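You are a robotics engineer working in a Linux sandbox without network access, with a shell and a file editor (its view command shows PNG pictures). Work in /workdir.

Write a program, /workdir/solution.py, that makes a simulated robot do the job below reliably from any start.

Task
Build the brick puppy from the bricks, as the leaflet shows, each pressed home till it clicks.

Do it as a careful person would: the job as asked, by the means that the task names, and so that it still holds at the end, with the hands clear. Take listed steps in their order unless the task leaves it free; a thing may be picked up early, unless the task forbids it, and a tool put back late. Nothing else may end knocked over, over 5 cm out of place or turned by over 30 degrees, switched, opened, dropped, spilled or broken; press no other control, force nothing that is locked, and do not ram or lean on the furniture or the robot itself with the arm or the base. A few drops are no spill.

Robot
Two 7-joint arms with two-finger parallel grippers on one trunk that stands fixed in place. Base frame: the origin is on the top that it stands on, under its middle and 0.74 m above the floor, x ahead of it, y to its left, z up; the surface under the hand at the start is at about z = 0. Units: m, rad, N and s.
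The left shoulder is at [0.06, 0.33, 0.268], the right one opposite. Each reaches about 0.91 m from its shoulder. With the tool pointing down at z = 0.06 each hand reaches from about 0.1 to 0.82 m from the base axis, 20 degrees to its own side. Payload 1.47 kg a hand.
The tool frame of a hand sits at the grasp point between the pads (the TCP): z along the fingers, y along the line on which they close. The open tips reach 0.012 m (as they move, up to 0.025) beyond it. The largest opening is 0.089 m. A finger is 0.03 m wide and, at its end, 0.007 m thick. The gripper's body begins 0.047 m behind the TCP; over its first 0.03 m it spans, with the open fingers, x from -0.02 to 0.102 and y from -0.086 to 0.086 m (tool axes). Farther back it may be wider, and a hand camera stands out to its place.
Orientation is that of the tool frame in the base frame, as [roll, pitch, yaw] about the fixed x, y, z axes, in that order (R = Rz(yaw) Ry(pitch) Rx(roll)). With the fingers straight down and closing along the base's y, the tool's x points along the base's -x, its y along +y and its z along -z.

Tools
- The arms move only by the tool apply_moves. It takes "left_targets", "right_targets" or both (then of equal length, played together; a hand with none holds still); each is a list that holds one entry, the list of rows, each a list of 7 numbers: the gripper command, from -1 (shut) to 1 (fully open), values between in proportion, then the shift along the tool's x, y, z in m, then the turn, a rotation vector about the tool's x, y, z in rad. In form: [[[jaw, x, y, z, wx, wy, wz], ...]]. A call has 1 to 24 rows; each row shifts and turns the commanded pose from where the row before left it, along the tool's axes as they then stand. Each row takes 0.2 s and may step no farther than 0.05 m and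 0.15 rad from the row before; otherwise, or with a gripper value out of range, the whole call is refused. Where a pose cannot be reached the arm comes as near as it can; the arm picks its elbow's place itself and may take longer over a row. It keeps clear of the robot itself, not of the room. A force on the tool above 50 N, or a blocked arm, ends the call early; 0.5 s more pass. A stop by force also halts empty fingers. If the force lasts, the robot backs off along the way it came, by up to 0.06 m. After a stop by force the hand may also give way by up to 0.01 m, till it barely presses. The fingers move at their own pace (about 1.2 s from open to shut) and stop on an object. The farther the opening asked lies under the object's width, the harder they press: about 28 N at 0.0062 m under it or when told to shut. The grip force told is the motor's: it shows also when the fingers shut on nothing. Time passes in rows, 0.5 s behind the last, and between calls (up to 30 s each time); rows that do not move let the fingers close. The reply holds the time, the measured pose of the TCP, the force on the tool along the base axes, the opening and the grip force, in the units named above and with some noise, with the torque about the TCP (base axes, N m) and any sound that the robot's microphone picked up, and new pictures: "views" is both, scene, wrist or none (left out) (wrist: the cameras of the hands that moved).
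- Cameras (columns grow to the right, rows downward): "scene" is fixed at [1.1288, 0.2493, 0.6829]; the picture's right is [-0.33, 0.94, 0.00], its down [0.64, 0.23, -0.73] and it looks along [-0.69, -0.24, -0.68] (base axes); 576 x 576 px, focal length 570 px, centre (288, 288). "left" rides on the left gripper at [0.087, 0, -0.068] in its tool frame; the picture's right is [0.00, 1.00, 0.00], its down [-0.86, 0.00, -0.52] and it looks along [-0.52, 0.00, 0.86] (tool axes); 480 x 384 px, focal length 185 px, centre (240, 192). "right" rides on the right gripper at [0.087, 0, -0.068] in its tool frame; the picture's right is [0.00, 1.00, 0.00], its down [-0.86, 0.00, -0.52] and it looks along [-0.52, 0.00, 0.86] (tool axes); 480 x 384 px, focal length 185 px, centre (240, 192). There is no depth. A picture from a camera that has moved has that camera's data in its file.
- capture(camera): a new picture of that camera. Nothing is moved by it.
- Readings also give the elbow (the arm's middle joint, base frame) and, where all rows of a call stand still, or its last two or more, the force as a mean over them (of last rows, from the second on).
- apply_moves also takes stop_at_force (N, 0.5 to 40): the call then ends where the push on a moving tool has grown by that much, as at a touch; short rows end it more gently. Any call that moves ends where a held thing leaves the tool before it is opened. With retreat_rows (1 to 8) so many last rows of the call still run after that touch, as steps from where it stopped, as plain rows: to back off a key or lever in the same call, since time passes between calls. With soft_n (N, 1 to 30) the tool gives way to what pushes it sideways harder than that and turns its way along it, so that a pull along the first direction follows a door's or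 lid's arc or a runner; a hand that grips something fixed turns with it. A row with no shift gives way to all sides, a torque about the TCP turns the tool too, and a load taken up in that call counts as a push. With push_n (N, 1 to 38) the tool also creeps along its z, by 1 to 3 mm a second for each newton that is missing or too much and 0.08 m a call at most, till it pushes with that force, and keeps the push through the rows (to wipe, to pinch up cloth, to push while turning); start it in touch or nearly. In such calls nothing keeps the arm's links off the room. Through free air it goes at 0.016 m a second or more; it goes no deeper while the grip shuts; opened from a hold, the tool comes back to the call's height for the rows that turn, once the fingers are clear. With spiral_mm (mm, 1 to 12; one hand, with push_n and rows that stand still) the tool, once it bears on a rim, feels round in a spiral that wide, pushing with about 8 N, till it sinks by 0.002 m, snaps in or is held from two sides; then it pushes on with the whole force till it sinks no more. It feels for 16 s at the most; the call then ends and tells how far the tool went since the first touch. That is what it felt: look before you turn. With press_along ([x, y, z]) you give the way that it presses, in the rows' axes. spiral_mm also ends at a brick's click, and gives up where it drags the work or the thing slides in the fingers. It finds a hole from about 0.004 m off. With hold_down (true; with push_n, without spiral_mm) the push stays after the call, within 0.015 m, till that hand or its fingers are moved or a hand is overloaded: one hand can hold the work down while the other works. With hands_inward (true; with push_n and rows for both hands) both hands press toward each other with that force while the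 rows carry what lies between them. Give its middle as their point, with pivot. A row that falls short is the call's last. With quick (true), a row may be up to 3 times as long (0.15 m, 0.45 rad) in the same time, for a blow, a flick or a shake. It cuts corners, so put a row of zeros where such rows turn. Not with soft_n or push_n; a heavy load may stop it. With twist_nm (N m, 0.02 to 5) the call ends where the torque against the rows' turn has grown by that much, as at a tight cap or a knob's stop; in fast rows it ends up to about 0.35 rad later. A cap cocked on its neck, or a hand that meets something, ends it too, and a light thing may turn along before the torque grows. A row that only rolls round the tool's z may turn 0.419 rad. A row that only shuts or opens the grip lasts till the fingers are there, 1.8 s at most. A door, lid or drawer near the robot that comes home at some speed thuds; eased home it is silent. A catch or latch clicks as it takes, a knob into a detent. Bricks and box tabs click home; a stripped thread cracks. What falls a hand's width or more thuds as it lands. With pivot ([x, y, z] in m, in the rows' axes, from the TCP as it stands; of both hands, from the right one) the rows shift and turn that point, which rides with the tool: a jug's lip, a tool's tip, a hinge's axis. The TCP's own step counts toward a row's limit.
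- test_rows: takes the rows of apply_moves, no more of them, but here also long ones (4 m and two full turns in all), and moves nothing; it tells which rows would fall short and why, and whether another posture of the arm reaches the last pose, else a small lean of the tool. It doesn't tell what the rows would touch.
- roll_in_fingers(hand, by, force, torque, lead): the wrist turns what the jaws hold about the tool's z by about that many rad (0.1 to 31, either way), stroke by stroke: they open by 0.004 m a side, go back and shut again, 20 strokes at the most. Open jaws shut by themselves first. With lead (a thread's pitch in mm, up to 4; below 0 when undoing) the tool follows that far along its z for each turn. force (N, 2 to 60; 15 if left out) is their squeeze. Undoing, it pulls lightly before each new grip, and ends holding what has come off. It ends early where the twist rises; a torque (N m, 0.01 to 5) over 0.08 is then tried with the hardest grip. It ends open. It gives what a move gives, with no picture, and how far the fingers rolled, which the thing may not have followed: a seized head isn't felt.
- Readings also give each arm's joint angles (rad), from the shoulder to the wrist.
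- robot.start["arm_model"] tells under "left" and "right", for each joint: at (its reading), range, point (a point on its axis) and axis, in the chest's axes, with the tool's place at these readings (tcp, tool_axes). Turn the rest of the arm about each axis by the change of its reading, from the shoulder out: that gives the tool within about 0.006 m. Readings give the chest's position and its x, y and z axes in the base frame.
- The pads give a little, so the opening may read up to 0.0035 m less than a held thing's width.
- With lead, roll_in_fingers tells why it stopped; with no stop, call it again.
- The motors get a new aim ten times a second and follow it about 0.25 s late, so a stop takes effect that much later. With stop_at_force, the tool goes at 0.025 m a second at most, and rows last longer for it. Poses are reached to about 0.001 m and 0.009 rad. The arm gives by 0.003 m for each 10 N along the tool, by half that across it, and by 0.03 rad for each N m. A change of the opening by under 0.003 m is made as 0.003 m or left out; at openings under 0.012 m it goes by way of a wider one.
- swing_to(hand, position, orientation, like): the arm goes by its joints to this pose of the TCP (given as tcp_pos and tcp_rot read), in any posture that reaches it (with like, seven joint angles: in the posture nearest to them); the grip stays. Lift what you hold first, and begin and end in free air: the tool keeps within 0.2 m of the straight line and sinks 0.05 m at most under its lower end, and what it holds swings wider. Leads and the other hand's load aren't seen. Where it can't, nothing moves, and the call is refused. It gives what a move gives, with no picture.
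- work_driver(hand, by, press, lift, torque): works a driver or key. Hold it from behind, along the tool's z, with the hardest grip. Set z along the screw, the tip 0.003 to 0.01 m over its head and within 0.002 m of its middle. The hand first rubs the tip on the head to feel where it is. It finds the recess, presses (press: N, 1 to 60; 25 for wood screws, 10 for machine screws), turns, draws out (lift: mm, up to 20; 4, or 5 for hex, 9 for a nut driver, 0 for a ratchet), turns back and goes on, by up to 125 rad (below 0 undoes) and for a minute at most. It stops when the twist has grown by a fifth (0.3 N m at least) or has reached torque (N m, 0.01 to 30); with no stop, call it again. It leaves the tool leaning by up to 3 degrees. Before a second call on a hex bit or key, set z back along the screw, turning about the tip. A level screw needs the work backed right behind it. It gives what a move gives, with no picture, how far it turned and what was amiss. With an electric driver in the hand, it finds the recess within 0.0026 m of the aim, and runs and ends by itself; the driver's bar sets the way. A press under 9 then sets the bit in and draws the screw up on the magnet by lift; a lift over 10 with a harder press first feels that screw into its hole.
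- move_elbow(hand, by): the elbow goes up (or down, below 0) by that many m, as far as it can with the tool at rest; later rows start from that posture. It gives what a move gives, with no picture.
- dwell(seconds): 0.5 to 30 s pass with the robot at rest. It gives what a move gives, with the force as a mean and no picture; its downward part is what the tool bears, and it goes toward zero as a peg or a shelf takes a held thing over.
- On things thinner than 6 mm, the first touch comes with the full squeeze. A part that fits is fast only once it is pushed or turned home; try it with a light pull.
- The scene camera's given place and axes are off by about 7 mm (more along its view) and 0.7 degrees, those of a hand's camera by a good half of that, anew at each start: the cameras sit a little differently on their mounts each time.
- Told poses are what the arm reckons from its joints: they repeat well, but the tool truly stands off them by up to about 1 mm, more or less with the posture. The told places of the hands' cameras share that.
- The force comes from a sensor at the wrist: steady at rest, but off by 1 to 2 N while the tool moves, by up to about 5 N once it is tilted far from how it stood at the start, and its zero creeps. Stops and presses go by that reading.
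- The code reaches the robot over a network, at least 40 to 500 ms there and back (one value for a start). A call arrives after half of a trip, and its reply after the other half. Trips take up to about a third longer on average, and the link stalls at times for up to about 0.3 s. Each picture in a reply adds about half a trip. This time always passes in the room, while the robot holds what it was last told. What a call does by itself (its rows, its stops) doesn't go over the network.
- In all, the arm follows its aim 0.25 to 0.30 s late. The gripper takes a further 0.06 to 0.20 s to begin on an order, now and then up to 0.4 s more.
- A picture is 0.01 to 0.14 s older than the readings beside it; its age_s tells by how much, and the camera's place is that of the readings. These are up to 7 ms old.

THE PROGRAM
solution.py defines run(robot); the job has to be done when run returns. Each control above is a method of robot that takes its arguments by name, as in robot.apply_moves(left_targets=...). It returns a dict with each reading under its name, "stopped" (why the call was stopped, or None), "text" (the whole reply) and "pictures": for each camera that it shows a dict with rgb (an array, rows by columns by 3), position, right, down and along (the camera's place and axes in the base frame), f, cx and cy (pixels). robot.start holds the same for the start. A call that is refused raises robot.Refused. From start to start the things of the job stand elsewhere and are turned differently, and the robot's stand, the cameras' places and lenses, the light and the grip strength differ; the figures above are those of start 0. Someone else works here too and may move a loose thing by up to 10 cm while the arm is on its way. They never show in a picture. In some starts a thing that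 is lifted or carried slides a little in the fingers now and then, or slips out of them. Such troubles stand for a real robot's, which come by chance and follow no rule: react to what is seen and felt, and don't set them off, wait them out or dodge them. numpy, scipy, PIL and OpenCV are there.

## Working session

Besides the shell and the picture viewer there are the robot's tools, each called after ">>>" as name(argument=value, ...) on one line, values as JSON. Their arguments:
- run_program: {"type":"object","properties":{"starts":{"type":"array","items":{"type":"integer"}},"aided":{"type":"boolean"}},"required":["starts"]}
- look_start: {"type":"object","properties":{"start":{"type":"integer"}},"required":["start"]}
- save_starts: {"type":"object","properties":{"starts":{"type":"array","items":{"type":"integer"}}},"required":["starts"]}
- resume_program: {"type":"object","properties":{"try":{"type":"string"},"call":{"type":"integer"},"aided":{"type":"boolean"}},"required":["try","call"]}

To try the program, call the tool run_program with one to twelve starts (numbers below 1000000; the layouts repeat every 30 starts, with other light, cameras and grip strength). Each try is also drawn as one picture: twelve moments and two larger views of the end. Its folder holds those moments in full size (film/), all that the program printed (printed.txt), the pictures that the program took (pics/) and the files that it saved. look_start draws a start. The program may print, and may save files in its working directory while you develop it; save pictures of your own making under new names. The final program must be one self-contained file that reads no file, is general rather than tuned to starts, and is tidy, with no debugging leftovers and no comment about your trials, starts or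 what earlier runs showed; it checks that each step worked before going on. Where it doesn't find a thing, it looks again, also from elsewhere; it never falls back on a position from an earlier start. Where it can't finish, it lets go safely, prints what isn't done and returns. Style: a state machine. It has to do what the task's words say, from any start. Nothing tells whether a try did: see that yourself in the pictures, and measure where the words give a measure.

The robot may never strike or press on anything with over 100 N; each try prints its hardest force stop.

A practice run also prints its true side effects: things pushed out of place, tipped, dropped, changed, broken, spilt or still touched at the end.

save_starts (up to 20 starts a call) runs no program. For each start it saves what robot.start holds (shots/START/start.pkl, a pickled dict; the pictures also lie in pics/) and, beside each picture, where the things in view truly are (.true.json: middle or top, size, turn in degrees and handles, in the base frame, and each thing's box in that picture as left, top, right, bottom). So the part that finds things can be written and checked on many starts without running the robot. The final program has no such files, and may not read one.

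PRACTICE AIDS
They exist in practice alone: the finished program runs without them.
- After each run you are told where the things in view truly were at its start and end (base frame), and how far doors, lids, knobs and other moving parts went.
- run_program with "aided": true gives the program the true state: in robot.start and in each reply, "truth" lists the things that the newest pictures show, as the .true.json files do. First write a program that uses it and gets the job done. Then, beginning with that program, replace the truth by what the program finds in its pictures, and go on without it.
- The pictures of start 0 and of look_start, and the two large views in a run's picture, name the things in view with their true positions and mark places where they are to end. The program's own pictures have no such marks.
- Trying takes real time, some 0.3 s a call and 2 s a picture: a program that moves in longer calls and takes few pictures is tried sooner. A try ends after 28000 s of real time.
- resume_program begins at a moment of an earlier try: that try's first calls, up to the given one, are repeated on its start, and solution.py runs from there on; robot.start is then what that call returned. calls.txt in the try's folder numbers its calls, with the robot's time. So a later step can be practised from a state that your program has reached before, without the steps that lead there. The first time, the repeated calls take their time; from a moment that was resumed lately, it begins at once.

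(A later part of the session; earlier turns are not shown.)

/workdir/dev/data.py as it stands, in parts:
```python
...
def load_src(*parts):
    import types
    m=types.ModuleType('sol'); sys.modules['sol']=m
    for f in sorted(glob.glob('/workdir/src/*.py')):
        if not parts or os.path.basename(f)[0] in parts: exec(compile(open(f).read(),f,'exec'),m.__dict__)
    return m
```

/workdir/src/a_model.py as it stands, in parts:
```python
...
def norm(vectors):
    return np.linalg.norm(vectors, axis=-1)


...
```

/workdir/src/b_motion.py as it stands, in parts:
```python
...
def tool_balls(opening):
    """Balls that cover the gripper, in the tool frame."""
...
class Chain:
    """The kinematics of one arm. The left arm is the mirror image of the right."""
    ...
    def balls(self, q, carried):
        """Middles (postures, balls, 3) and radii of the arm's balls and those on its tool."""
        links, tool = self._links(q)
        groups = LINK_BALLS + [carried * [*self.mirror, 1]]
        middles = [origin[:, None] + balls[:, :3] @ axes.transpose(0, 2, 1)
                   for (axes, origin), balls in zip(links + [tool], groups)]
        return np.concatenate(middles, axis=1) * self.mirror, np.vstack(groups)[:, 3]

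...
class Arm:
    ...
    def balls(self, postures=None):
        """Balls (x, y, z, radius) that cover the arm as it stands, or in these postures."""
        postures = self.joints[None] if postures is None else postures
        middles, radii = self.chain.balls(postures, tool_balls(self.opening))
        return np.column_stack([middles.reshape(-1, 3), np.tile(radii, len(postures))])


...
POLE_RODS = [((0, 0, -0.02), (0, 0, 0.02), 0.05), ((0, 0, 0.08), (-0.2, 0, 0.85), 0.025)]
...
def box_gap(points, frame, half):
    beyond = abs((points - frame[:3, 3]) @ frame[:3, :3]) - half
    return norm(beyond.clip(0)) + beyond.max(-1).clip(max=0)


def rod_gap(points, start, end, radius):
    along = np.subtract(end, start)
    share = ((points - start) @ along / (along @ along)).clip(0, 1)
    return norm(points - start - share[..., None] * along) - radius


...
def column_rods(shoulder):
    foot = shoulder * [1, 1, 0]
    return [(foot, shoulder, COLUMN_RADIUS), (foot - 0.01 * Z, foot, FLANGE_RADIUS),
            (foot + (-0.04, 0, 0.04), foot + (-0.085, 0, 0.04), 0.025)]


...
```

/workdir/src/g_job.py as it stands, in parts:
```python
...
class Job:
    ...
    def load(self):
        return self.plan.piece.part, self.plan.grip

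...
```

```bash
cd /workdir; grep -h "SAW calibrate" runs/01[678]*/notes.txt runs/024*/notes.txt | cut -c1-24 | sort | uniq -c; cat > dev/refused.py <<'E'
from data import *
import glob
S=load_src(); np.set_printoptions(precision=3,suppress=True,linewidth=170)
def gaps(ch,q,w):
    m,r=ch.balls(q[None],S.tool_balls(w)); m=m[0]
    def mn(g,lo=0): g=g-r[lo:]; i=g.argmin(); return (round(1000*g[i]),i+lo)
    o=m[S.ARM_BALLS:]; A=S.ARM_BALLS
    return dict(foot=mn(S.rod_gap(m,*S.POLE_RODS[0])),pole=mn(S.rod_gap(m,*S.POLE_RODS[1])),brk=mn(S.box_gap(m,*S.POLE_BRACKET)),
      col=mn(np.min([S.rod_gap(o,*x) for x in S.column_rods(ch.shoulder)],0),A), far=mn(np.min([S.rod_gap(m,*x) for x in S.column_rods(ch.shoulder*[1,-1,1])],0)),
      own=mn(np.min([S.norm(o-m[i])-r[i] for i in range(S.INNER_BALLS)],0),A))
ok=[]
for d in sorted(glob.glob('/workdir/runs/018*')+glob.glob('/workdir/runs/02[4-9]*')+glob.glob('/workdir/runs/0[3-9]*')):
    if not os.path.exists(d+'/log.pkl'): continue
    L=pickle.load(open(d+'/log.pkl','rb')); last=L[0][2]; n=0; seen=[]
    ch={h:S.Chain(h,last['arm_model'][h]['range']) for h in('left','right')}
    for name,kw,r in L[1:]:
        if name=='note': continue
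        n+=1
        if name=='swing_to':
            h=kw['hand']; q=np.array(kw['like']); g=gaps(ch[h],q,last[h+'_grip_width'])
            if isinstance(r,str):
                if not any(abs(q-s).max()<.25 for s in seen): print(d[-8:],n,h,np.array(kw['position']),q.round(1),' '.join('%s %d/%d'%(k,*v) for k,v in g.items()),r[:22])
                seen.append(q)
            else: ok.append(g)
        if isinstance(r,dict) and 'left_grip_width' in r: last=r
for k in ok[0]: print(k,sorted((int(g[k][0]),int(g[k][1])) for g in ok)[:14])
E
cd dev; OMP_NUM_THREADS=1 python refused.py
```

```text
      6 SAW calibrate (False, 0,
     11 SAW calibrate (False, 1,
      1 SAW calibrate (False, 4,
      1 SAW calibrate (True, 2, 
     66 SAW calibrate (True, 4, 
start100 176 right [0.327 0.047 0.081] [ 1.2  0.2 -0.1  2.7  0.4 -0.5 -0.1] foot 164/12 pole 118/12 brk 115/12 col 135/11 far 277/45 own 121/11 it found no way there;
_start96 306 left [0.096 0.207 0.107] [ 0.2 -0.7  1.1  2.8  0.4  1.5  2.6] foot 140/21 pole 68/12 brk 96/21 col 40/22 far 290/14 own 90/22 it found no way there;
_start98 170 right [ 0.269 -0.317  0.103] [-0.5 -1.   0.7  3.   0.7  1.1 -1.8] foot 330/2 pole 77/5 brk 293/22 col 44/11 far 438/5 own 74/11 it found no way there;
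start105 396 right [-0.065 -0.17   0.103] [ 1.7 -1.   0.7  3.1  0.7  1.1  1.7] foot 112/41 pole 83/45 brk 94/45 col 39/11 far 397/45 own 69/11 it found no way there;
start109 308 left [-0.024  0.146  0.103] [ 1.4 -1.   0.7  3.1  0.7  1.1  2.5] foot 84/24 pole 59/21 brk 87/25 col 39/11 far 376/21 own 69/11 it found no way there;
start109 339 left [-0.024  0.146  0.103] [ 1.4 -1.   0.7  3.1  0.7  1.1 -0.6] foot 85/41 pole 35/22 brk 83/22 col 39/11 far 349/22 own 68/11 it found no way there;
start109 353 left [-0.026  0.147  0.103] [ 1.5 -1.1  0.7  3.1  0.7  1.1  1. ] foot 84/30 pole 66/34 brk 79/33 col 38/11 far 359/22 own 68/11 it found no way there;
start109 380 left [-0.026  0.147  0.103] [ 1.5 -1.1  0.7  3.1  0.7  1.1 -2.2] foot 84/35 pole 66/45 brk 80/44 col 38/11 far 381/45 own 68/11 it found no way there;
start111 323 left [-0.01   0.136  0.103] [ 1.4 -1.   0.7  3.1  0.7  1.1  0.6] foot 75/30 pole 57/22 brk 75/31 col 41/11 far 327/22 own 71/11 it found no way there;
start111 343 left [-0.008  0.137  0.103] [ 1.3 -1.   0.7  3.1  0.7  1.1  2.3] foot 75/24 pole 52/21 brk 76/25 col 41/11 far 367/21 own 70/11 it found no way there;
start111 359 left [0.041 0.148 0.1  ] [ 0.8 -1.6  1.   3.1  1.   1.6 -2. ] foot 85/41 pole 78/22 brk 75/44 col 28/11 far 360/45 own 70/11 it found no way there;
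start111 361 left [0.025 0.145 0.128] [ 1.1 -1.3  0.7  3.1  0.7  1.4 -2.2] foot 95/35 pole 60/45 brk 86/36 col 41/11 far 359/45 own 70/11 it found no way there;
start111 365 left [-0.008  0.137  0.103] [ 1.3 -1.   0.7  3.1  0.7  1.1 -2.4] foot 73/35 pole 56/45 brk 72/44 col 41/11 far 366/21 own 70/11 it found no way there;
start111 386 left [-0.028  0.174  0.127] [ 1.4 -1.3  0.8  3.   0.7  1.4  0.1] foot 135/30 pole 36/22 brk 109/22 col 53/11 far 349/22 own 87/11 it found no way there;
start111 390 left [-0.018  0.168  0.1  ] [ 1.2 -1.6  1.   3.1  1.   1.6  0.4] foot 103/30 pole 77/22 brk 97/22 col 26/11 far 361/22 own 68/11 it found no way there;
start111 393 left [-0.008  0.137  0.103] [ 1.3 -1.   0.7  3.1  0.7  1.1 -0.8] foot 75/41 pole 27/22 brk 77/42 col 41/11 far 342/22 own 70/11 it found no way there;
start111 395 left [-0.016  0.148  0.111] [ 1.4 -1.1  0.7  3.   0.7  1.2 -0.5] foot 93/41 pole 21/22 brk 87/22 col 45/11 far 338/22 own 75/11 it found no way there;
start113 462 right [ 0.019 -0.13   0.103] [ 1.2 -1.   0.7  3.1  0.7  1.1  2.9] foot 82/24 pole 50/21 brk 86/25 col 40/11 far 344/21 own 70/11 it found no way there;
start113 471 right [ 0.052 -0.147  0.1  ] [ 0.7 -1.6  1.   3.1  1.   1.6 -1.4] foot 99/30 pole 30/22 brk 82/22 col 29/11 far 335/22 own 70/11 it found no way there;
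start113 476 right [ 0.038 -0.143  0.115] [ 0.8 -1.5  1.   3.   1.   1.6 -0.7] foot 100/41 pole 36/22 brk 89/22 col 43/11 far 310/22 own 82/11 it found no way there;
foot [(35, 30), (35, 35), (38, 35), (42, 35), (46, 24), (46, 24), (46, 30), (46, 35), (47, 35), (48, 41), (49, 27), (50, 24), (50, 24), (51, 24)]
pole [(12, 12), (12, 21), (12, 21), (12, 34), (12, 45), (13, 12), (13, 22), (14, 12), (15, 12), (15, 21), (15, 22), (15, 22), (15, 34), (16, 12)]
brk [(8, 31), (8, 42), (12, 25), (13, 36), (14, 24), (15, 24), (16, 25), (16, 25), (18, 31), (19, 31), (19, 42), (20, 41), (23, 24), (25, 25)]
col [(26, 34), (26, 34), (26, 45), (27, 21), (27, 22), (27, 22), (27, 34), (28, 10), (29, 21), (29, 21), (29, 22), (29, 33), (29, 33), (29, 44)]
far [(69, 45), (74, 24), (77, 34), (78, 22), (79, 22), (79, 22), (79, 45), (80, 45), (81, 22), (81, 22), (85, 34), (86, 45), (87, 21), (88, 34)]
own [(8, 22), (12, 22), (13, 22), (14, 10), (17, 22), (21, 22), (23, 21), (27, 22), (28, 22), (29, 21), (32, 22), (33, 22), (35, 22), (36, 45)]
```

```bash
cd /workdir; sed -n '1,235p' src/d_fit.py
```

```text
# ----------------------------------------------------------------------------------------------
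# Fitting the parts' edges to pictures
# ----------------------------------------------------------------------------------------------

EDGE_SPACING = 0.002
RIM_POINTS = 16
EDGE_SPREAD = 1.8           # px; wide, since the errors of neighbouring points go together
FINE_REACHES = (3, 3, 2, 2, 1.5, 1.5)
OUTLINE_REACHES = (24, 16, 10, 6, 4)
OUTER, INNER, RIM = range(3)


@cache
def part_edges(part):
    """Points on the part's edges, with their directions and the two faces that meet there."""
    edges = [(part.corners[sorted(set(a) & set(b))], (i, j))
             for (i, a), (j, b) in combinations(enumerate(part.faces), 2)]
    hollow = part.corners[part.faces[UNDERSIDE]]
    hollow = hollow - WALL * np.sign(hollow)
    edges += [(ends, (UNDERSIDE, UNDERSIDE)) for ends in zip(hollow, np.roll(hollow, 1, axis=0))]
    points, tangents, faces = [], [], []
    for ends, pair in edges:
        if len(ends) == 2:
            count = round(norm(ends[1] - ends[0]) / EDGE_SPACING)
            points.append(np.linspace(*ends, count + 1)[1:-1])
            tangents += [(ends[1] - ends[0]) / count] * (count - 1)
            faces += [pair] * (count - 1)
    return np.vstack(points), np.array(tangents), np.array(faces)


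@cache
def part_rims(part):
    """Points along the rims of the part's studs and of the tubes under it, with their directions."""
    axes = rot(2, np.arange(RIM_POINTS) * 2 * np.pi / RIM_POINTS)
    rings = [(stud + STUD_HEIGHT * Z, RIM_RADIUS) for stud in part.studs] + [(tube, TUBE_RADIUS) for tube in part.tubes]
    return (np.vstack([middle + radius * axes[:, :, 0] for middle, radius in rings]),
            np.vstack([radius * axes[:, :, 1] for _, radius in rings]) * 2 * np.pi / RIM_POINTS)


def facing_edges(part, frame, eye):
    """The edge points that the part turns to the eye, with their directions and kinds."""
    eye = apply(inverse(frame), eye)
    points, tangents, faces = part_edges(part)
    facing = (part.normals @ eye > part.offsets)[faces].sum(1)
    rays = (eye - points) / norm(eye - points)[:, None]
    to_studs = part.studs + 0.001 * Z - points[:, None]
    ahead = np.sum(to_studs * rays[:, None], axis=-1).clip(0)
    seen = (facing > 0) & (norm(to_studs - ahead[..., None] * rays[:, None]) > STUD_RADIUS).all(1)
    rims, turns = part_rims(part)
    open_rims = np.where(rims[:, 2] > 0, eye[2] - part.full_height, -eye[2]) > 0.2 * norm(eye)
    return (apply(frame, np.vstack([points[seen], rims[open_rims]])),
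            np.vstack([tangents[seen], turns[open_rims]]) @ frame[:3, :3].T,
            np.r_[np.where(facing[seen] == 1, OUTER, INNER), np.full(open_rims.sum(), RIM)])


def hides(part, frame, eye, points, margin):
    """Which of the points the part, grown by the margin, hides from the eye."""
    eye, points = apply(inverse(frame), eye), apply(inverse(frame), points)
    return entry(eye, points - eye, part.normals, part.offsets + margin) < 1


class Edges:
    """The edge points that a view shows of some bodies (part, pose), in a frame that they share.

    frame: where that frame is thought to be; clear: the pixels that may be used;
    hiders: other bodies, with their poses in the base frame.
    """

    def __init__(self, view, frame, bodies, clear, hiders=()):
        self.view, self.image, eye = view, view.smooth, apply(inverse(frame), view.eye)
        found = [facing_edges(part, place, eye) for part, place in bodies]
        self.body = np.repeat(np.arange(len(bodies)), [len(points) for points, _, _ in found])
        self.points, self.tangents, self.kind = map(np.concatenate, zip(*found))
        self.keep(lookup(clear, self.pixels(frame)) > 0.99)
        for part, place in hiders:
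            self.keep(~hides(part, inverse(frame) @ place, eye, self.points, 0.002))
        for part, place in bodies:
            self.keep(~hides(part, place, eye, self.points, -0.0003))

    def keep(self, which):
        self.points, self.tangents = self.points[which], self.tangents[which]
        self.kind, self.body = self.kind[which], self.body[which]

    def outline(self, mask):
        """The first body's outer edges alone, to be matched with the border of a mask."""
        other = copy(self)
        other.image = cv2.GaussianBlur(np.float32(mask), (0, 0), 1.2)[..., None].repeat(3, -1)
        other.keep((self.body == 0) & (self.kind == OUTER))
        return other

    def pixels(self, frame):
        return self.view.project(apply(frame, self.points))

    def _responses(self, frame, reach):
        """How clear an edge, or a bright rim, lies across each point, at steps of half a pixel."""
        pixels = self.pixels(frame)
        along = self.view.project(apply(frame, self.points + self.tangents)) - pixels
        lengths = norm(along).clip(1e-6)
        normals = along[:, ::-1] * [1, -1] / lengths[:, None]
        offsets = np.arange(-reach - 2, reach + 2.1, 0.5)
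        colours = lookup(self.image, pixels[:, None] + offsets[:, None] * normals[:, None], np.nan)
        light = colours.mean(-1)
        steps = norm((colours[:, 4:-2] - colours[:, 2:-4]) @ SHADOWS_DAMPED)
        ridges = (light[:, 3:-3] - (light[:, :-6] + light[:, 6:]) / 2).clip(0)
        response = np.where(self.kind[:, None] == RIM, ridges, steps) / faintest(light.mean(1, keepdims=True))
        return pixels, normals, lengths, np.nan_to_num(response)

    def match(self, frame, reach):
        """The nearest clear edge across each point: its pixel, its normal and how sure it is."""
        pixels, normals, _, response = self._responses(frame, reach)
        before, here, after = response[:, :-2], response[:, 1:-1], response[:, 2:]
        offsets = np.arange(-reach, reach + 0.1, 0.5)
        merit = here * (here >= np.maximum(before, after)) * np.exp(-(offsets / reach) ** 2)
        best = np.arange(len(pixels)), merit.argmax(1)
        bend = (2 * here - before - after)[best].clip(1e-6)
        offset = offsets[best[1]] + (0.25 * (after - before)[best] / bend).clip(-0.25, 0.25)
        return pixels + offset[:, None] * normals, normals, sureness(merit[best])

    def support(self, frame):
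        """How well the picture bears out each point (0 to 1), and the px of edge that it stands for."""
        targets, normals, sure = self.match(frame, 2)
        miss = np.sum((targets - self.pixels(frame)) * normals, axis=1)
        return sure * np.exp(-(miss / 0.9) ** 2), self._responses(frame, 0)[2]

    def agreement(self, frame, *kinds):
        """The mean support of the points of these kinds."""
        support, lengths = self.support(frame)
        lengths = lengths * np.isin(self.kind, kinds)
        return support @ lengths / (lengths.sum() + 1)

    def merit(self, frame):
        """The length of edge that the picture bears out, less what chance would give."""
        support, lengths = self.support(frame)
        return (support - np.array([0.4, 0.15, 0.2])[self.kind]) @ lengths


def fit_edges(sightings, place, spreads, reaches=FINE_REACHES, start=0.0):
    """Finds the numbers for which the edges of the sightings lie best on those of their pictures.

    place(numbers) gives a pose for each sighting; the numbers keep near zero, by their spreads.
    """
    spreads = np.asarray(spreads, float)
    numbers = np.zeros(len(spreads)) + start
    for reach in reaches:
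        matches = [edges.match(frame, reach) for edges, frame in zip(sightings, place(numbers))]
        targets, normals, sure = map(np.concatenate, zip(*matches))

        def misses(numbers):
            pixels = [edges.pixels(frame) for edges, frame in zip(sightings, place(numbers))]
            return np.sum((np.vstack(pixels) - targets) * normals, axis=1)

        miss = misses(numbers)
        slopes = np.array([misses(numbers + nudge) - miss for nudge in np.diag(0.01 * spreads)]) / 0.01
        step = np.zeros(len(spreads))
        for _ in range(4):
            weights = sure / (EDGE_SPREAD * (1 + ((miss + step @ slopes) / (0.35 * reach)) ** 2)) ** 2
            step = -np.linalg.solve(slopes * weights @ slopes.T + np.eye(len(spreads)),
                                    slopes * weights @ miss + numbers / spreads)
        numbers = numbers + step * spreads
    return numbers


# ----------------------------------------------------------------------------------------------
# Finding parts without knowing where they are
# ----------------------------------------------------------------------------------------------

# A colour is judged by log(red / green), log(green / blue) and log(red) of the warmest pixels and
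# by log(red) of the darkest. Each has a mean and a spread. Glare draws the first three to GLARE.
COLOURS = {
    'white': ((0.06, 0.02, 0.33, -0.3), (0.04, 0.06, 0.2, 0.45)),
    'beige': ((0.15, 0.29, 0.33, -0.6), (0.04, 0.06, 0.2, 0.5)),
    'orange': ((0.75, 0.75, 0.3, -0.6), (0.14, 0.25, 0.2, 0.45)),
    'red': ((1.65, 0.08, 0.05, -0.55), (0.25, 0.07, 0.22, 0.45)),
    'brown': ((0.52, 0.42, -0.7, -1.6), (0.12, 0.15, 0.27, 0.6)),
    'black': ((0.04, 0.06, -1.85, -2.4), (0.05, 0.06, 0.45, 0.45)),
}
GLARE = np.array([(0.08, -0.02, 0.2), (0.04, 0.04, 0.35)])


def silhouette(view, part, frame):
    pixels = view.project(apply(frame, part.hull))
    mask = np.zeros(view.shape, np.uint8)
    if pixels.min() > -5000:
        cv2.fillConvexPoly(mask, cv2.convexHull(np.int32(pixels * 16)), 1, shift=4)
    return mask > 0


def colour_costs(view, mask):
    """How badly each colour suits the pixels inside the mask."""
    pixels = view.smooth[~grown(~mask, 1)]
    if len(pixels) < 5:
        return dict.fromkeys(COLOURS, 0.0)
    warmth = pixels[:, 0] - pixels[:, 2]
    red, green, blue = np.log(pixels[warmth >= np.percentile(warmth, 60)].mean(0) + 0.05)
    seen = red - green, green - blue, red, np.log(np.percentile(pixels[:, 0], 8) + 0.05)
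    costs = []
    for glare in np.arange(0, 1, 0.15):
        colours = np.array(list(COLOURS.values()))
        colours[..., :3] += glare * (GLARE - colours[..., :3])
        misses = (seen - colours[:, 0]) / colours[:, 1]
        costs.append(4 * np.log1p(np.sum(misses ** 2, axis=1) / 6) + 2.5 * glare)
    return dict(zip(COLOURS, np.min(costs, axis=0)))


def share_seen(view, clear, part, frame):
    """The share of a part's edges that lie in the clear pixels of a view."""
    return lookup(clear, view.project(apply(frame, part_edges(part)[0]))).mean()


class Patch:
    """A square of a level surface, drawn from above as a view shows it.

    evidence: for each pixel, from -1 (bare surface) to 1 (covered by what is looked for).
    """

    def __init__(self, view, evidence, middle, half, cell):
        self.view, self.middle, self.cell = view, middle, cell
        steps = np.arange(-round(half / cell), round(half / cell) + 1) * cell
        pixels = view.project(middle + np.stack(np.meshgrid(steps, steps, [0]), axis=-1)[:, :, 0])
        colours = lookup(view.smooth, pixels)
        down, right = np.gradient(colours @ SHADOWS_DAMPED, axis=(0, 1))
        doubled = np.sum((right + 1j * down) ** 2, axis=-1) / (2 * faintest(colours.mean(-1))) ** 2
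        doubled *= (lookup(~grown(~view.clear, 2), pixels) > 0.99) / (1 + abs(doubled))
        self.image = np.float32(np.dstack([lookup(evidence, pixels), doubled.real, doubled.imag]))

    def cast(self, offsets):
        """The cells in which points are seen; both are counted from the middle."""
        eye = self.view.eye - self.middle
        return (eye + (offsets - eye) * eye[2] / (eye[2] - offsets[:, 2:]))[:, :2] / self.cell

    def scores(self, offsets, edge_weight):
        """Slides the outline of some points over the patch. Gives its scores, and where it is unmoved."""
        cast = self.cast(offsets)
```

```bash
cd /workdir; ls; ls src dev; wc -l src/*; cat dev/build.sh; cat src/e_world.py
```

```text
__pycache__
dev
pics
runs
shots
solution.py
src
start0
v
dev:
begin.py
build.sh
cases.py
cases17.pkl
colours.py
cols.pkl
data.py
downs.py
draw.py
ed.py
exp_cam.py
exp_press.py
exp_probe.py
exp_survey.py
frames.py
hard.py
inject.py
kin0.py
lib0.py
mock.py
mont.py
nv.sh
ortho.py
pics.py
pops.py
rect.py
refs.py
refused.py
replay.py
resume.py
rows.pkl
seats.py
slips.py
snap.py
snap_data.py
t_box.py
t_cal.py
t_col.py
t_conf.py
t_find.py
t_held.py
t_ins.py
t_ins2.py
t_mount.py
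t_odd.py
t_plate.py
t_room.py
t_route.py
t_slide.py
t_under.py
t_view.py
tables.pkl
tables.py
tl.py
tr.py
trace.py
trims.pkl
truthworld.py
wr.py
wr2.py
wr3.py
wrap.py

src:
a_model.py
b_motion.py
c_room.py
d_fit.py
e_world.py
f_plan.py
g_job.py
   216 src/a_model.py
   440 src/b_motion.py
   219 src/c_room.py
   422 src/d_fit.py
   299 src/e_world.py
   316 src/f_plan.py
   438 src/g_job.py
  2350 total
#!/bin/bash
# build.sh final | dev | truth
cd /workdir
case $1 in
 final) cat src/*.py > solution.py;;
 dev) cat src/*.py dev/trace.py dev/wrap.py > solution.py;;
 drops) cat src/*.py dev/trace.py dev/inject.py dev/wrap.py > solution.py;;
 truth) cat src/*.py dev/truthworld.py dev/trace.py dev/wrap.py > solution.py;;
esac
python -m py_compile solution.py && wc -l solution.py


# ----------------------------------------------------------------------------------------------
# What is known of the parts on the table
# ----------------------------------------------------------------------------------------------

NEAR = 0.3                  # from a camera, up to which its pictures tell a part's pose well
COLOUR_WEIGHT = 4
# Spreads of shifts and turns: of the plate from look to look, of a camera on its mount, and of a
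# part (in the tool's axes) as it is gripped, as it is held, and once it has slid in the fingers.
PLATE_SPREADS = np.array([0.003, 0.003, 0.0004, 0.0025, 0.0025, 0.03])
MOUNT_SPREADS = np.array([0.005, 0.005, 0.005, 0.008, 0.008, 0.008])
GRIPPED_SPREADS = np.array([0.002, 0.002, 0.0003, 0.005, 0.005, 0.03])
HELD_SPREADS = np.array([0.001, 0.001, 0.0001, 0.002, 0.003, 0.02])
SLID_SPREADS = np.array([0.003, 0.001, 0.003, 0.002, 0.1, 0.02])


@dataclass(eq=False)
class Piece:
    """A loose part."""
    part: Part
    pose: np.ndarray
    doubt: float = np.inf                           # grows with the distance that it was seen from
    fresh: bool = False                             # whether the last scan gave its pose
    visited: bool = False                           # whether a hand has been over it
    scores: dict = field(default_factory=dict)      # for each kind of part that it may be


class World:
    """The room, the base plate with what is built on it, and the loose pieces.

    The pieces stand upright on the table; a stray is one that has come to lie otherwise.
    """

    def __init__(self, arms):
        self.arms, self.room = arms, Room()
        self.plate, self.plate_doubt, self.built, self.pieces = None, np.inf, [], []
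        self.stray, self.trims = None, {}

    def look(self, arm):
        picture = arm.picture()
        balls = robot_balls(self.arms, 0.002 if arm.hand in self.trims else 0.009)
        return View(picture, arm.hand, self.trims.get(arm.hand, np.eye(4)), balls)

    def survey(self, views):
        if not self.room.read(views):
            return False
        for view in views:
            self.scan(view)
        return True

    # The plate and what is built on it

    @property
    def plate_lost(self):
        return self.plate_doubt == np.inf

    def structure(self):
        """The bodies (part, pose) of the plate and the built parts, in the plate's frame."""
        return [(BASE, np.eye(4))] + [(step.part, step.place) for step in self.built]

    def placed_structure(self):
        return [] if self.plate_lost else [(part, self.plate @ place) for part, place in self.structure()]

    def structure_height(self):
        return max(place[2, 3] + part.full_height for part, place in self.structure())

    def obstacles(self, but=None):
        """The bodies (part, pose) other than the upright pieces."""
        return self.placed_structure() + ([] if self.stray in (None, but) else [(self.stray.part, self.stray.pose)])

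    def obstacle_boxes(self, but=None):
        return [part.box(frame) for part, frame in self.obstacles(but)]

    def away_from_neighbour(self, step):
        """The direction away from a built part that the step's part comes to lie against, or zero."""
        sides = [side for side in (1, -1) for other in self.built
                 if other.level == step.level and other.covers(step.column - side * step.length, 0.5)]
        return sum(sides) * self.plate[:3, 0]

    def _doubt(self, view, frame):
        return norm(frame[:3, 3] - view.eye) + NEAR * (view.camera not in self.trims)

    def _table_top(self, view):
        """The pixels that show the table, or what lies on it, steeply enough to be judged."""
        return (self.room.unhidden(view) & self.room.on_table(view.on_level(), 0.008)
                & (view.rays()[..., 2] < -0.35))

    def _fit_plate(self, view, clear, guess, hiders, rough):
        """Gives the plate's fitted pose and the merit of its edges, or None if it is not there."""
        edges = Edges(view, guess, self.structure(), clear, hiders)
        spreads = PLATE_SPREADS + MOUNT_SPREADS * (view.camera not in self.trims)
        numbers = 0.0
        if rough:
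            numbers = fit_edges([edges.outline(view.green)], lambda x: [guess @ twist(x)], spreads, (8, 6, 4))
        frame = guess @ twist(fit_edges([edges], lambda x: [guess @ twist(x)], spreads, start=numbers))
        covered = silhouette(view, BASE, frame)
        wrong = np.sum(clear & ~grown(~covered, 3) & (view.blueness > 0.2) & (view.smooth[..., 1] > 0.5))
        wrong += np.sum(clear & ~grown(covered, 3) & view.green)
        sharp = edges.agreement(frame, OUTER) > 0.25 and (
            edges.agreement(frame, RIM) > 0.15 or norm(frame[:3, 3] - view.eye) > NEAR)
        return (frame, edges.merit(frame)) if sharp and wrong < 0.02 * np.sum(clear & covered) else None

    def _search_plate(self, view, clear, hiders):
        """Fits the plate to whatever green the view shows."""
        ground = view.on_level(np.argwhere(clear & view.green)[:, ::-1], PLATE_HEIGHT)
        if np.sum(norm(ground - view.eye) ** 2) / view.f ** 2 < 0.002:
            return None
        patch = Patch(view, clear * (1.0 * view.green - view.table), np.median(ground, axis=0) * [1, 1, 0], 0.2, 0.003)
        guesses = [frame for _, place in patch.best_places(BASE, 1.0, np.radians(3))[:1]
                   for frame in BASE.alike(place)]
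        if guesses and not self.built:
            guesses = [min(guesses, key=lambda guess: norm(turn_between(guess, self.plate))
                           if self.plate is not None else 0)]
        fits = [self._fit_plate(view, clear, guess, hiders, True) for guess in guesses]
        return max(filter(None, fits), key=lambda fit: fit[1], default=None)

    def find_plate(self, view, hiders=()):
        """Follows the plate, or finds it anew. Gives its pose as this view has it, or None."""
        clear = self._table_top(view)
        share = 0 if self.plate is None else share_seen(view, clear, BASE, self.plate)
        fit = share > 0.2 and self._fit_plate(view, clear, self.plate, hiders, False)
        fit = fit or self._search_plate(view, clear, hiders)
        if not fit:
            if share > 0.5 and view.table[clear & silhouette(view, BASE, self.plate)].mean() > 0.3:
                self.plate_doubt = np.inf
            return None
        doubt = self._doubt(view, fit[0]) / min(1.0, 2 * share_seen(view, clear, BASE, fit[0]) + 0.01)
        if doubt < max(NEAR, self.plate_doubt) or (apart(fit[0], self.plate) > 0.05 * doubt and doubt < 1):
            self.plate, self.plate_doubt = flat(*fit[0][:2, 3], yaw_of(fit[0])), doubt
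        return fit[0]

    def calibrate(self, hand, views):
        """Finds how the camera sits on its mount, from views of the plate from several sides."""
        if len(views) < 2:
            return False
        clears = [self._table_top(view) for view in views]
        sightings = [Edges(view, self.plate, self.structure(), clear) for view, clear in zip(views, clears)]

        def place(x):
            return [view.told @ inverse(view.told @ twist(x[:6])) @ self.plate @ flat(*x[6:9] + own)
                    for view, own in zip(views, x[9:].reshape(-1, 3))]

        spreads = np.r_[MOUNT_SPREADS, 0.01, 0.01, 0.05, np.tile((0.0004, 0.0004, 0.002), len(views))]
        outlines = [edges.outline(edges.view.green) for edges in sightings]
        numbers = fit_edges(sightings, place, spreads, start=fit_edges(outlines, place, spreads, OUTLINE_REACHES))
        if min(edges.agreement(frame, RIM) for edges, frame in zip(sightings, place(numbers))) < 0.15:
            self.find_plate(views[-1])
            return False
        self.trims[hand] = twist(numbers[:6])
        self.plate, self.plate_doubt = self.plate @ flat(*numbers[6:9]), NEAR
        return True

    # Loose pieces

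    def scan(self, view):
        """Notes what the view shows of the plate and the loose pieces."""
        self.find_plate(view)
        clear = self._table_top(view)
        for part, frame in self.obstacles():
            clear &= ~grown(silhouette(view, part, frame), 2)
        evidence = view.foreign * (clear & ~grown(view.green, 1))
        pixel_areas = (norm(view.on_level() - view.eye) / view.f) ** 2
        wanted = list(dict.fromkeys(step.part for step in LEAFLET_STEPS[len(self.built):]))
        blobs = patches(cv2.morphologyEx(np.uint8(evidence > 0), cv2.MORPH_OPEN, np.ones((2, 2))), 15)
        seen = []
        for piece in self.pieces:
            piece.fresh = False
        while blobs and wanted:
            blob = blobs.pop(0)
            if pixel_areas[blob].sum() < 0.0003:
                continue
            fits = sorted(fit_blob(view, evidence, clear, blob, wanted), key=lambda fit: -fit.merit)
            while fits and not (fits[0].outer > 0.25 and np.sum(fits[0].mask & blob) > 10):
                fits.pop(0)
            if fits and fits[0].merit > 0:
                seen.append(self._note(view, clear, fits, seen))
                evidence = evidence * ~grown(fits[0].mask, 1)
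                blobs = patches(blob & ~grown(fits[0].mask, 2), 15) + blobs
        self.pieces = [piece for piece in self.pieces if piece in seen
                       or self._doubt(view, piece.pose) > max(1.2 * piece.doubt, 1.3 * NEAR)
                       or share_seen(view, clear, piece.part, piece.pose) < 0.8]

    def _note(self, view, clear, fits, seen):
        """Adds these fits of one blob, the best first, to what is known of its piece."""
        best = fits[0]
        middle = pose(apply(best.pose, best.part.middle))
        share = share_seen(view, clear, best.part, best.pose)
        doubt = self._doubt(view, middle) / max(share, 0.01) ** 2
        piece = min((piece for piece in self.pieces if piece not in seen),
                    key=lambda piece: apart(piece.pose, middle), default=None)
        if piece is None or apart(piece.pose, middle) > 0.028:
            if share < 0.6:
                return None
            piece = Piece(best.part, best.pose)
            self.pieces.append(piece)
        colours = colour_costs(view, best.mask & clear)
        by_part = {fit.part: fit for fit in reversed(fits)}
        scores = {part: fit.merit - COLOUR_WEIGHT * colours[part.colour] for part, fit in by_part.items()}
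        most = max(scores.values())
        for part in PARTS:
            score = max(scores.get(part, -np.inf) - most, -40) * min(1.0, NEAR / doubt) ** 2
            piece.scores[part] = 0.8 * piece.scores.get(part, 0.0) + score
        if doubt < max(NEAR, piece.doubt) or (share > 0.8 and apart(piece.pose, best.pose) > 0.04 * doubt):
            piece.part = max(by_part, key=piece.scores.get)
            piece.pose, piece.doubt, piece.fresh = by_part[piece.part].pose, doubt, True
        return piece

    def inspect(self, views, part, near):
        """Scans views of a place from several sides, and looks in them for this part lying anyhow."""
        if self.stray and apart(self.stray.pose, pose(near)) < INSPECTED:
            self.stray = None
        for view in views:
            self.scan(view)
        inspection = Inspection(views, [self._table_top(view) for view in views], part.colour)
        for body in self.placed_structure():
            inspection.explain(*body)
        uprights = {piece: inspection.fit(piece.part, piece.pose, UPRIGHT_SPREADS)
                    for piece in self.pieces if apart(piece.pose, pose(near)) < 2 * INSPECTED}
        for piece, fit in uprights.items():
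            if piece.part is not part and fit.outer > 0.5:
                inspection.explain(piece.part, fit.pose)
            elif fit.outer < 0.3 and apart(piece.pose, pose(near)) < INSPECTED / 2:
                self.forget(piece)
        for _ in range(3):
            fit = inspection.search(part, near, self.structure_height() + 0.05)
            if fit is None:
                break
            inspection.pass_over(part, fit.pose)
            rivals = [piece for piece in uprights if apart(piece.pose, fit.pose @ pose(part.middle)) < 0.022]
            standing = tilt_of(fit.pose) < 0.1 and fit.pose[2, 3] < 0.004
            known = any(piece.doubt < NEAR and (uprights[piece].merit > fit.merit or (standing and piece.part is part))
                        for piece in rivals)
            if not known and fit.outer > 0.45 and inspection.has_colour(fit):
                self.stray = Piece(part, fit.pose)
                self.pieces = [piece for piece in self.pieces if piece not in rivals]
                for view in views:
                    self.scan(view)
                break

    def forget(self, piece):
        self.pieces = [other for other in self.pieces if other is not piece]
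        if self.stray is piece:
            self.stray = None

    def likely_places(self, part, near):
        """Places to look at for a part, each with a height to look from; then all again, with None."""
        alike = sorted((piece for piece in self.pieces if piece.scores.get(part, -99) > -40),
                       key=lambda piece: -piece.scores[part])
        grid = GROUND[::44, ::44].reshape(-1, 3)
        grid = grid[self.room.on_table(grid, 0.02) & (leaflet_gap(grid, self.room.leaflet) > 0)]
        grid = grid[np.argsort(norm(grid - near))]
        sights = [(near, 0.16)] + [(piece.pose[:3, 3], 0.11) for piece in alike] + [(place, 0.18) for place in grid]
        return sights + [(place, None) for place, _ in sights if part is not BASE]

    # The part in the fingers

    def _fit_in_hand(self, view, part, frame, spreads, starts=((0,) * 6,)):
        """Fits the part from each start. Gives the best fit, and its shift and turn in the tool's axes."""
        middle = pose(apply(frame, part.middle), view.tool[:3, :3])
        clear = np.arange(view.shape[0])[:, None] < np.full(view.shape, GRIPPER_ROW)
        hiders = [body for body in self.placed_structure() if body[1][2, 3] + body[0].height > frame[2, 3] + 0.005]
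        edges = Edges(view, middle, [(part, inverse(middle) @ frame)], clear, hiders)
        numbers = max((fit_edges([edges], lambda x: [middle @ twist(x)], spreads, start=start) for start in starts),
                      key=lambda x: edges.merit(middle @ twist(x)) - np.sum((x / spreads) ** 2) / 2)
        moved = middle @ twist(numbers)
        frame = moved @ inverse(middle) @ frame
        mask = silhouette(view, part, frame)
        for body in hiders:
            mask &= ~silhouette(view, *body)
        return Fit(part, frame, edges.merit(moved), edges.agreement(moved, OUTER), mask), numbers

    def gripped(self, view, piece, frame):
        """The pose in the tool frame of a piece that is gripped but still lies there, or None."""
        starts = np.outer(np.arange(-0.006, 0.007, 0.003), np.eye(6)[0])
        fit = self._fit_in_hand(view, piece.part, frame, GRIPPED_SPREADS, starts)[0]
        if fit.outer < 0.3 or not has_colour(view, fit):
            piece.scores[piece.part] -= 15
            return None
        return inverse(view.tool) @ fit.pose

    def held(self, view, part, grip):
        """The pose of a part that was gripped so, or None if it has slid in the fingers since."""
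        fit, numbers = self._fit_in_hand(view, part, view.tool @ grip, HELD_SPREADS)
        starts = [(x, 0, z, 0, pitch, 0) for x, z in ((0, 0), (0, 0.004), (0, 0.008), (-0.003, 0), (-0.006, 0))
                  for pitch in (0, 0.2, -0.2)]
        slid = self._fit_in_hand(view, part, view.tool @ grip, SLID_SPREADS, starts)[0]
        jump = norm(view.project(apply(slid.pose, part.corners)) - view.project(apply(fit.pose, part.corners)))
        if fit.outer < 0.2 or abs(numbers[0]) > 0.0015 or (jump.max() > 3 and slid.merit > 1.15 * fit.merit + 10):
            return None
        return fit.pose

    def confirm(self, view, step):
        """Whether the view shows the step's part in its place."""
        plate = self.find_plate(view, [(step.part, self.plate @ step.place)])
        if plate is None:
            return False
        fit, numbers = self._fit_in_hand(view, step.part, plate @ step.place, HELD_SPREADS)
        return fit.outer > 0.25 and fit.merit > 10 and norm(numbers[:2]) < 0.0025 and has_colour(view, fit)
```

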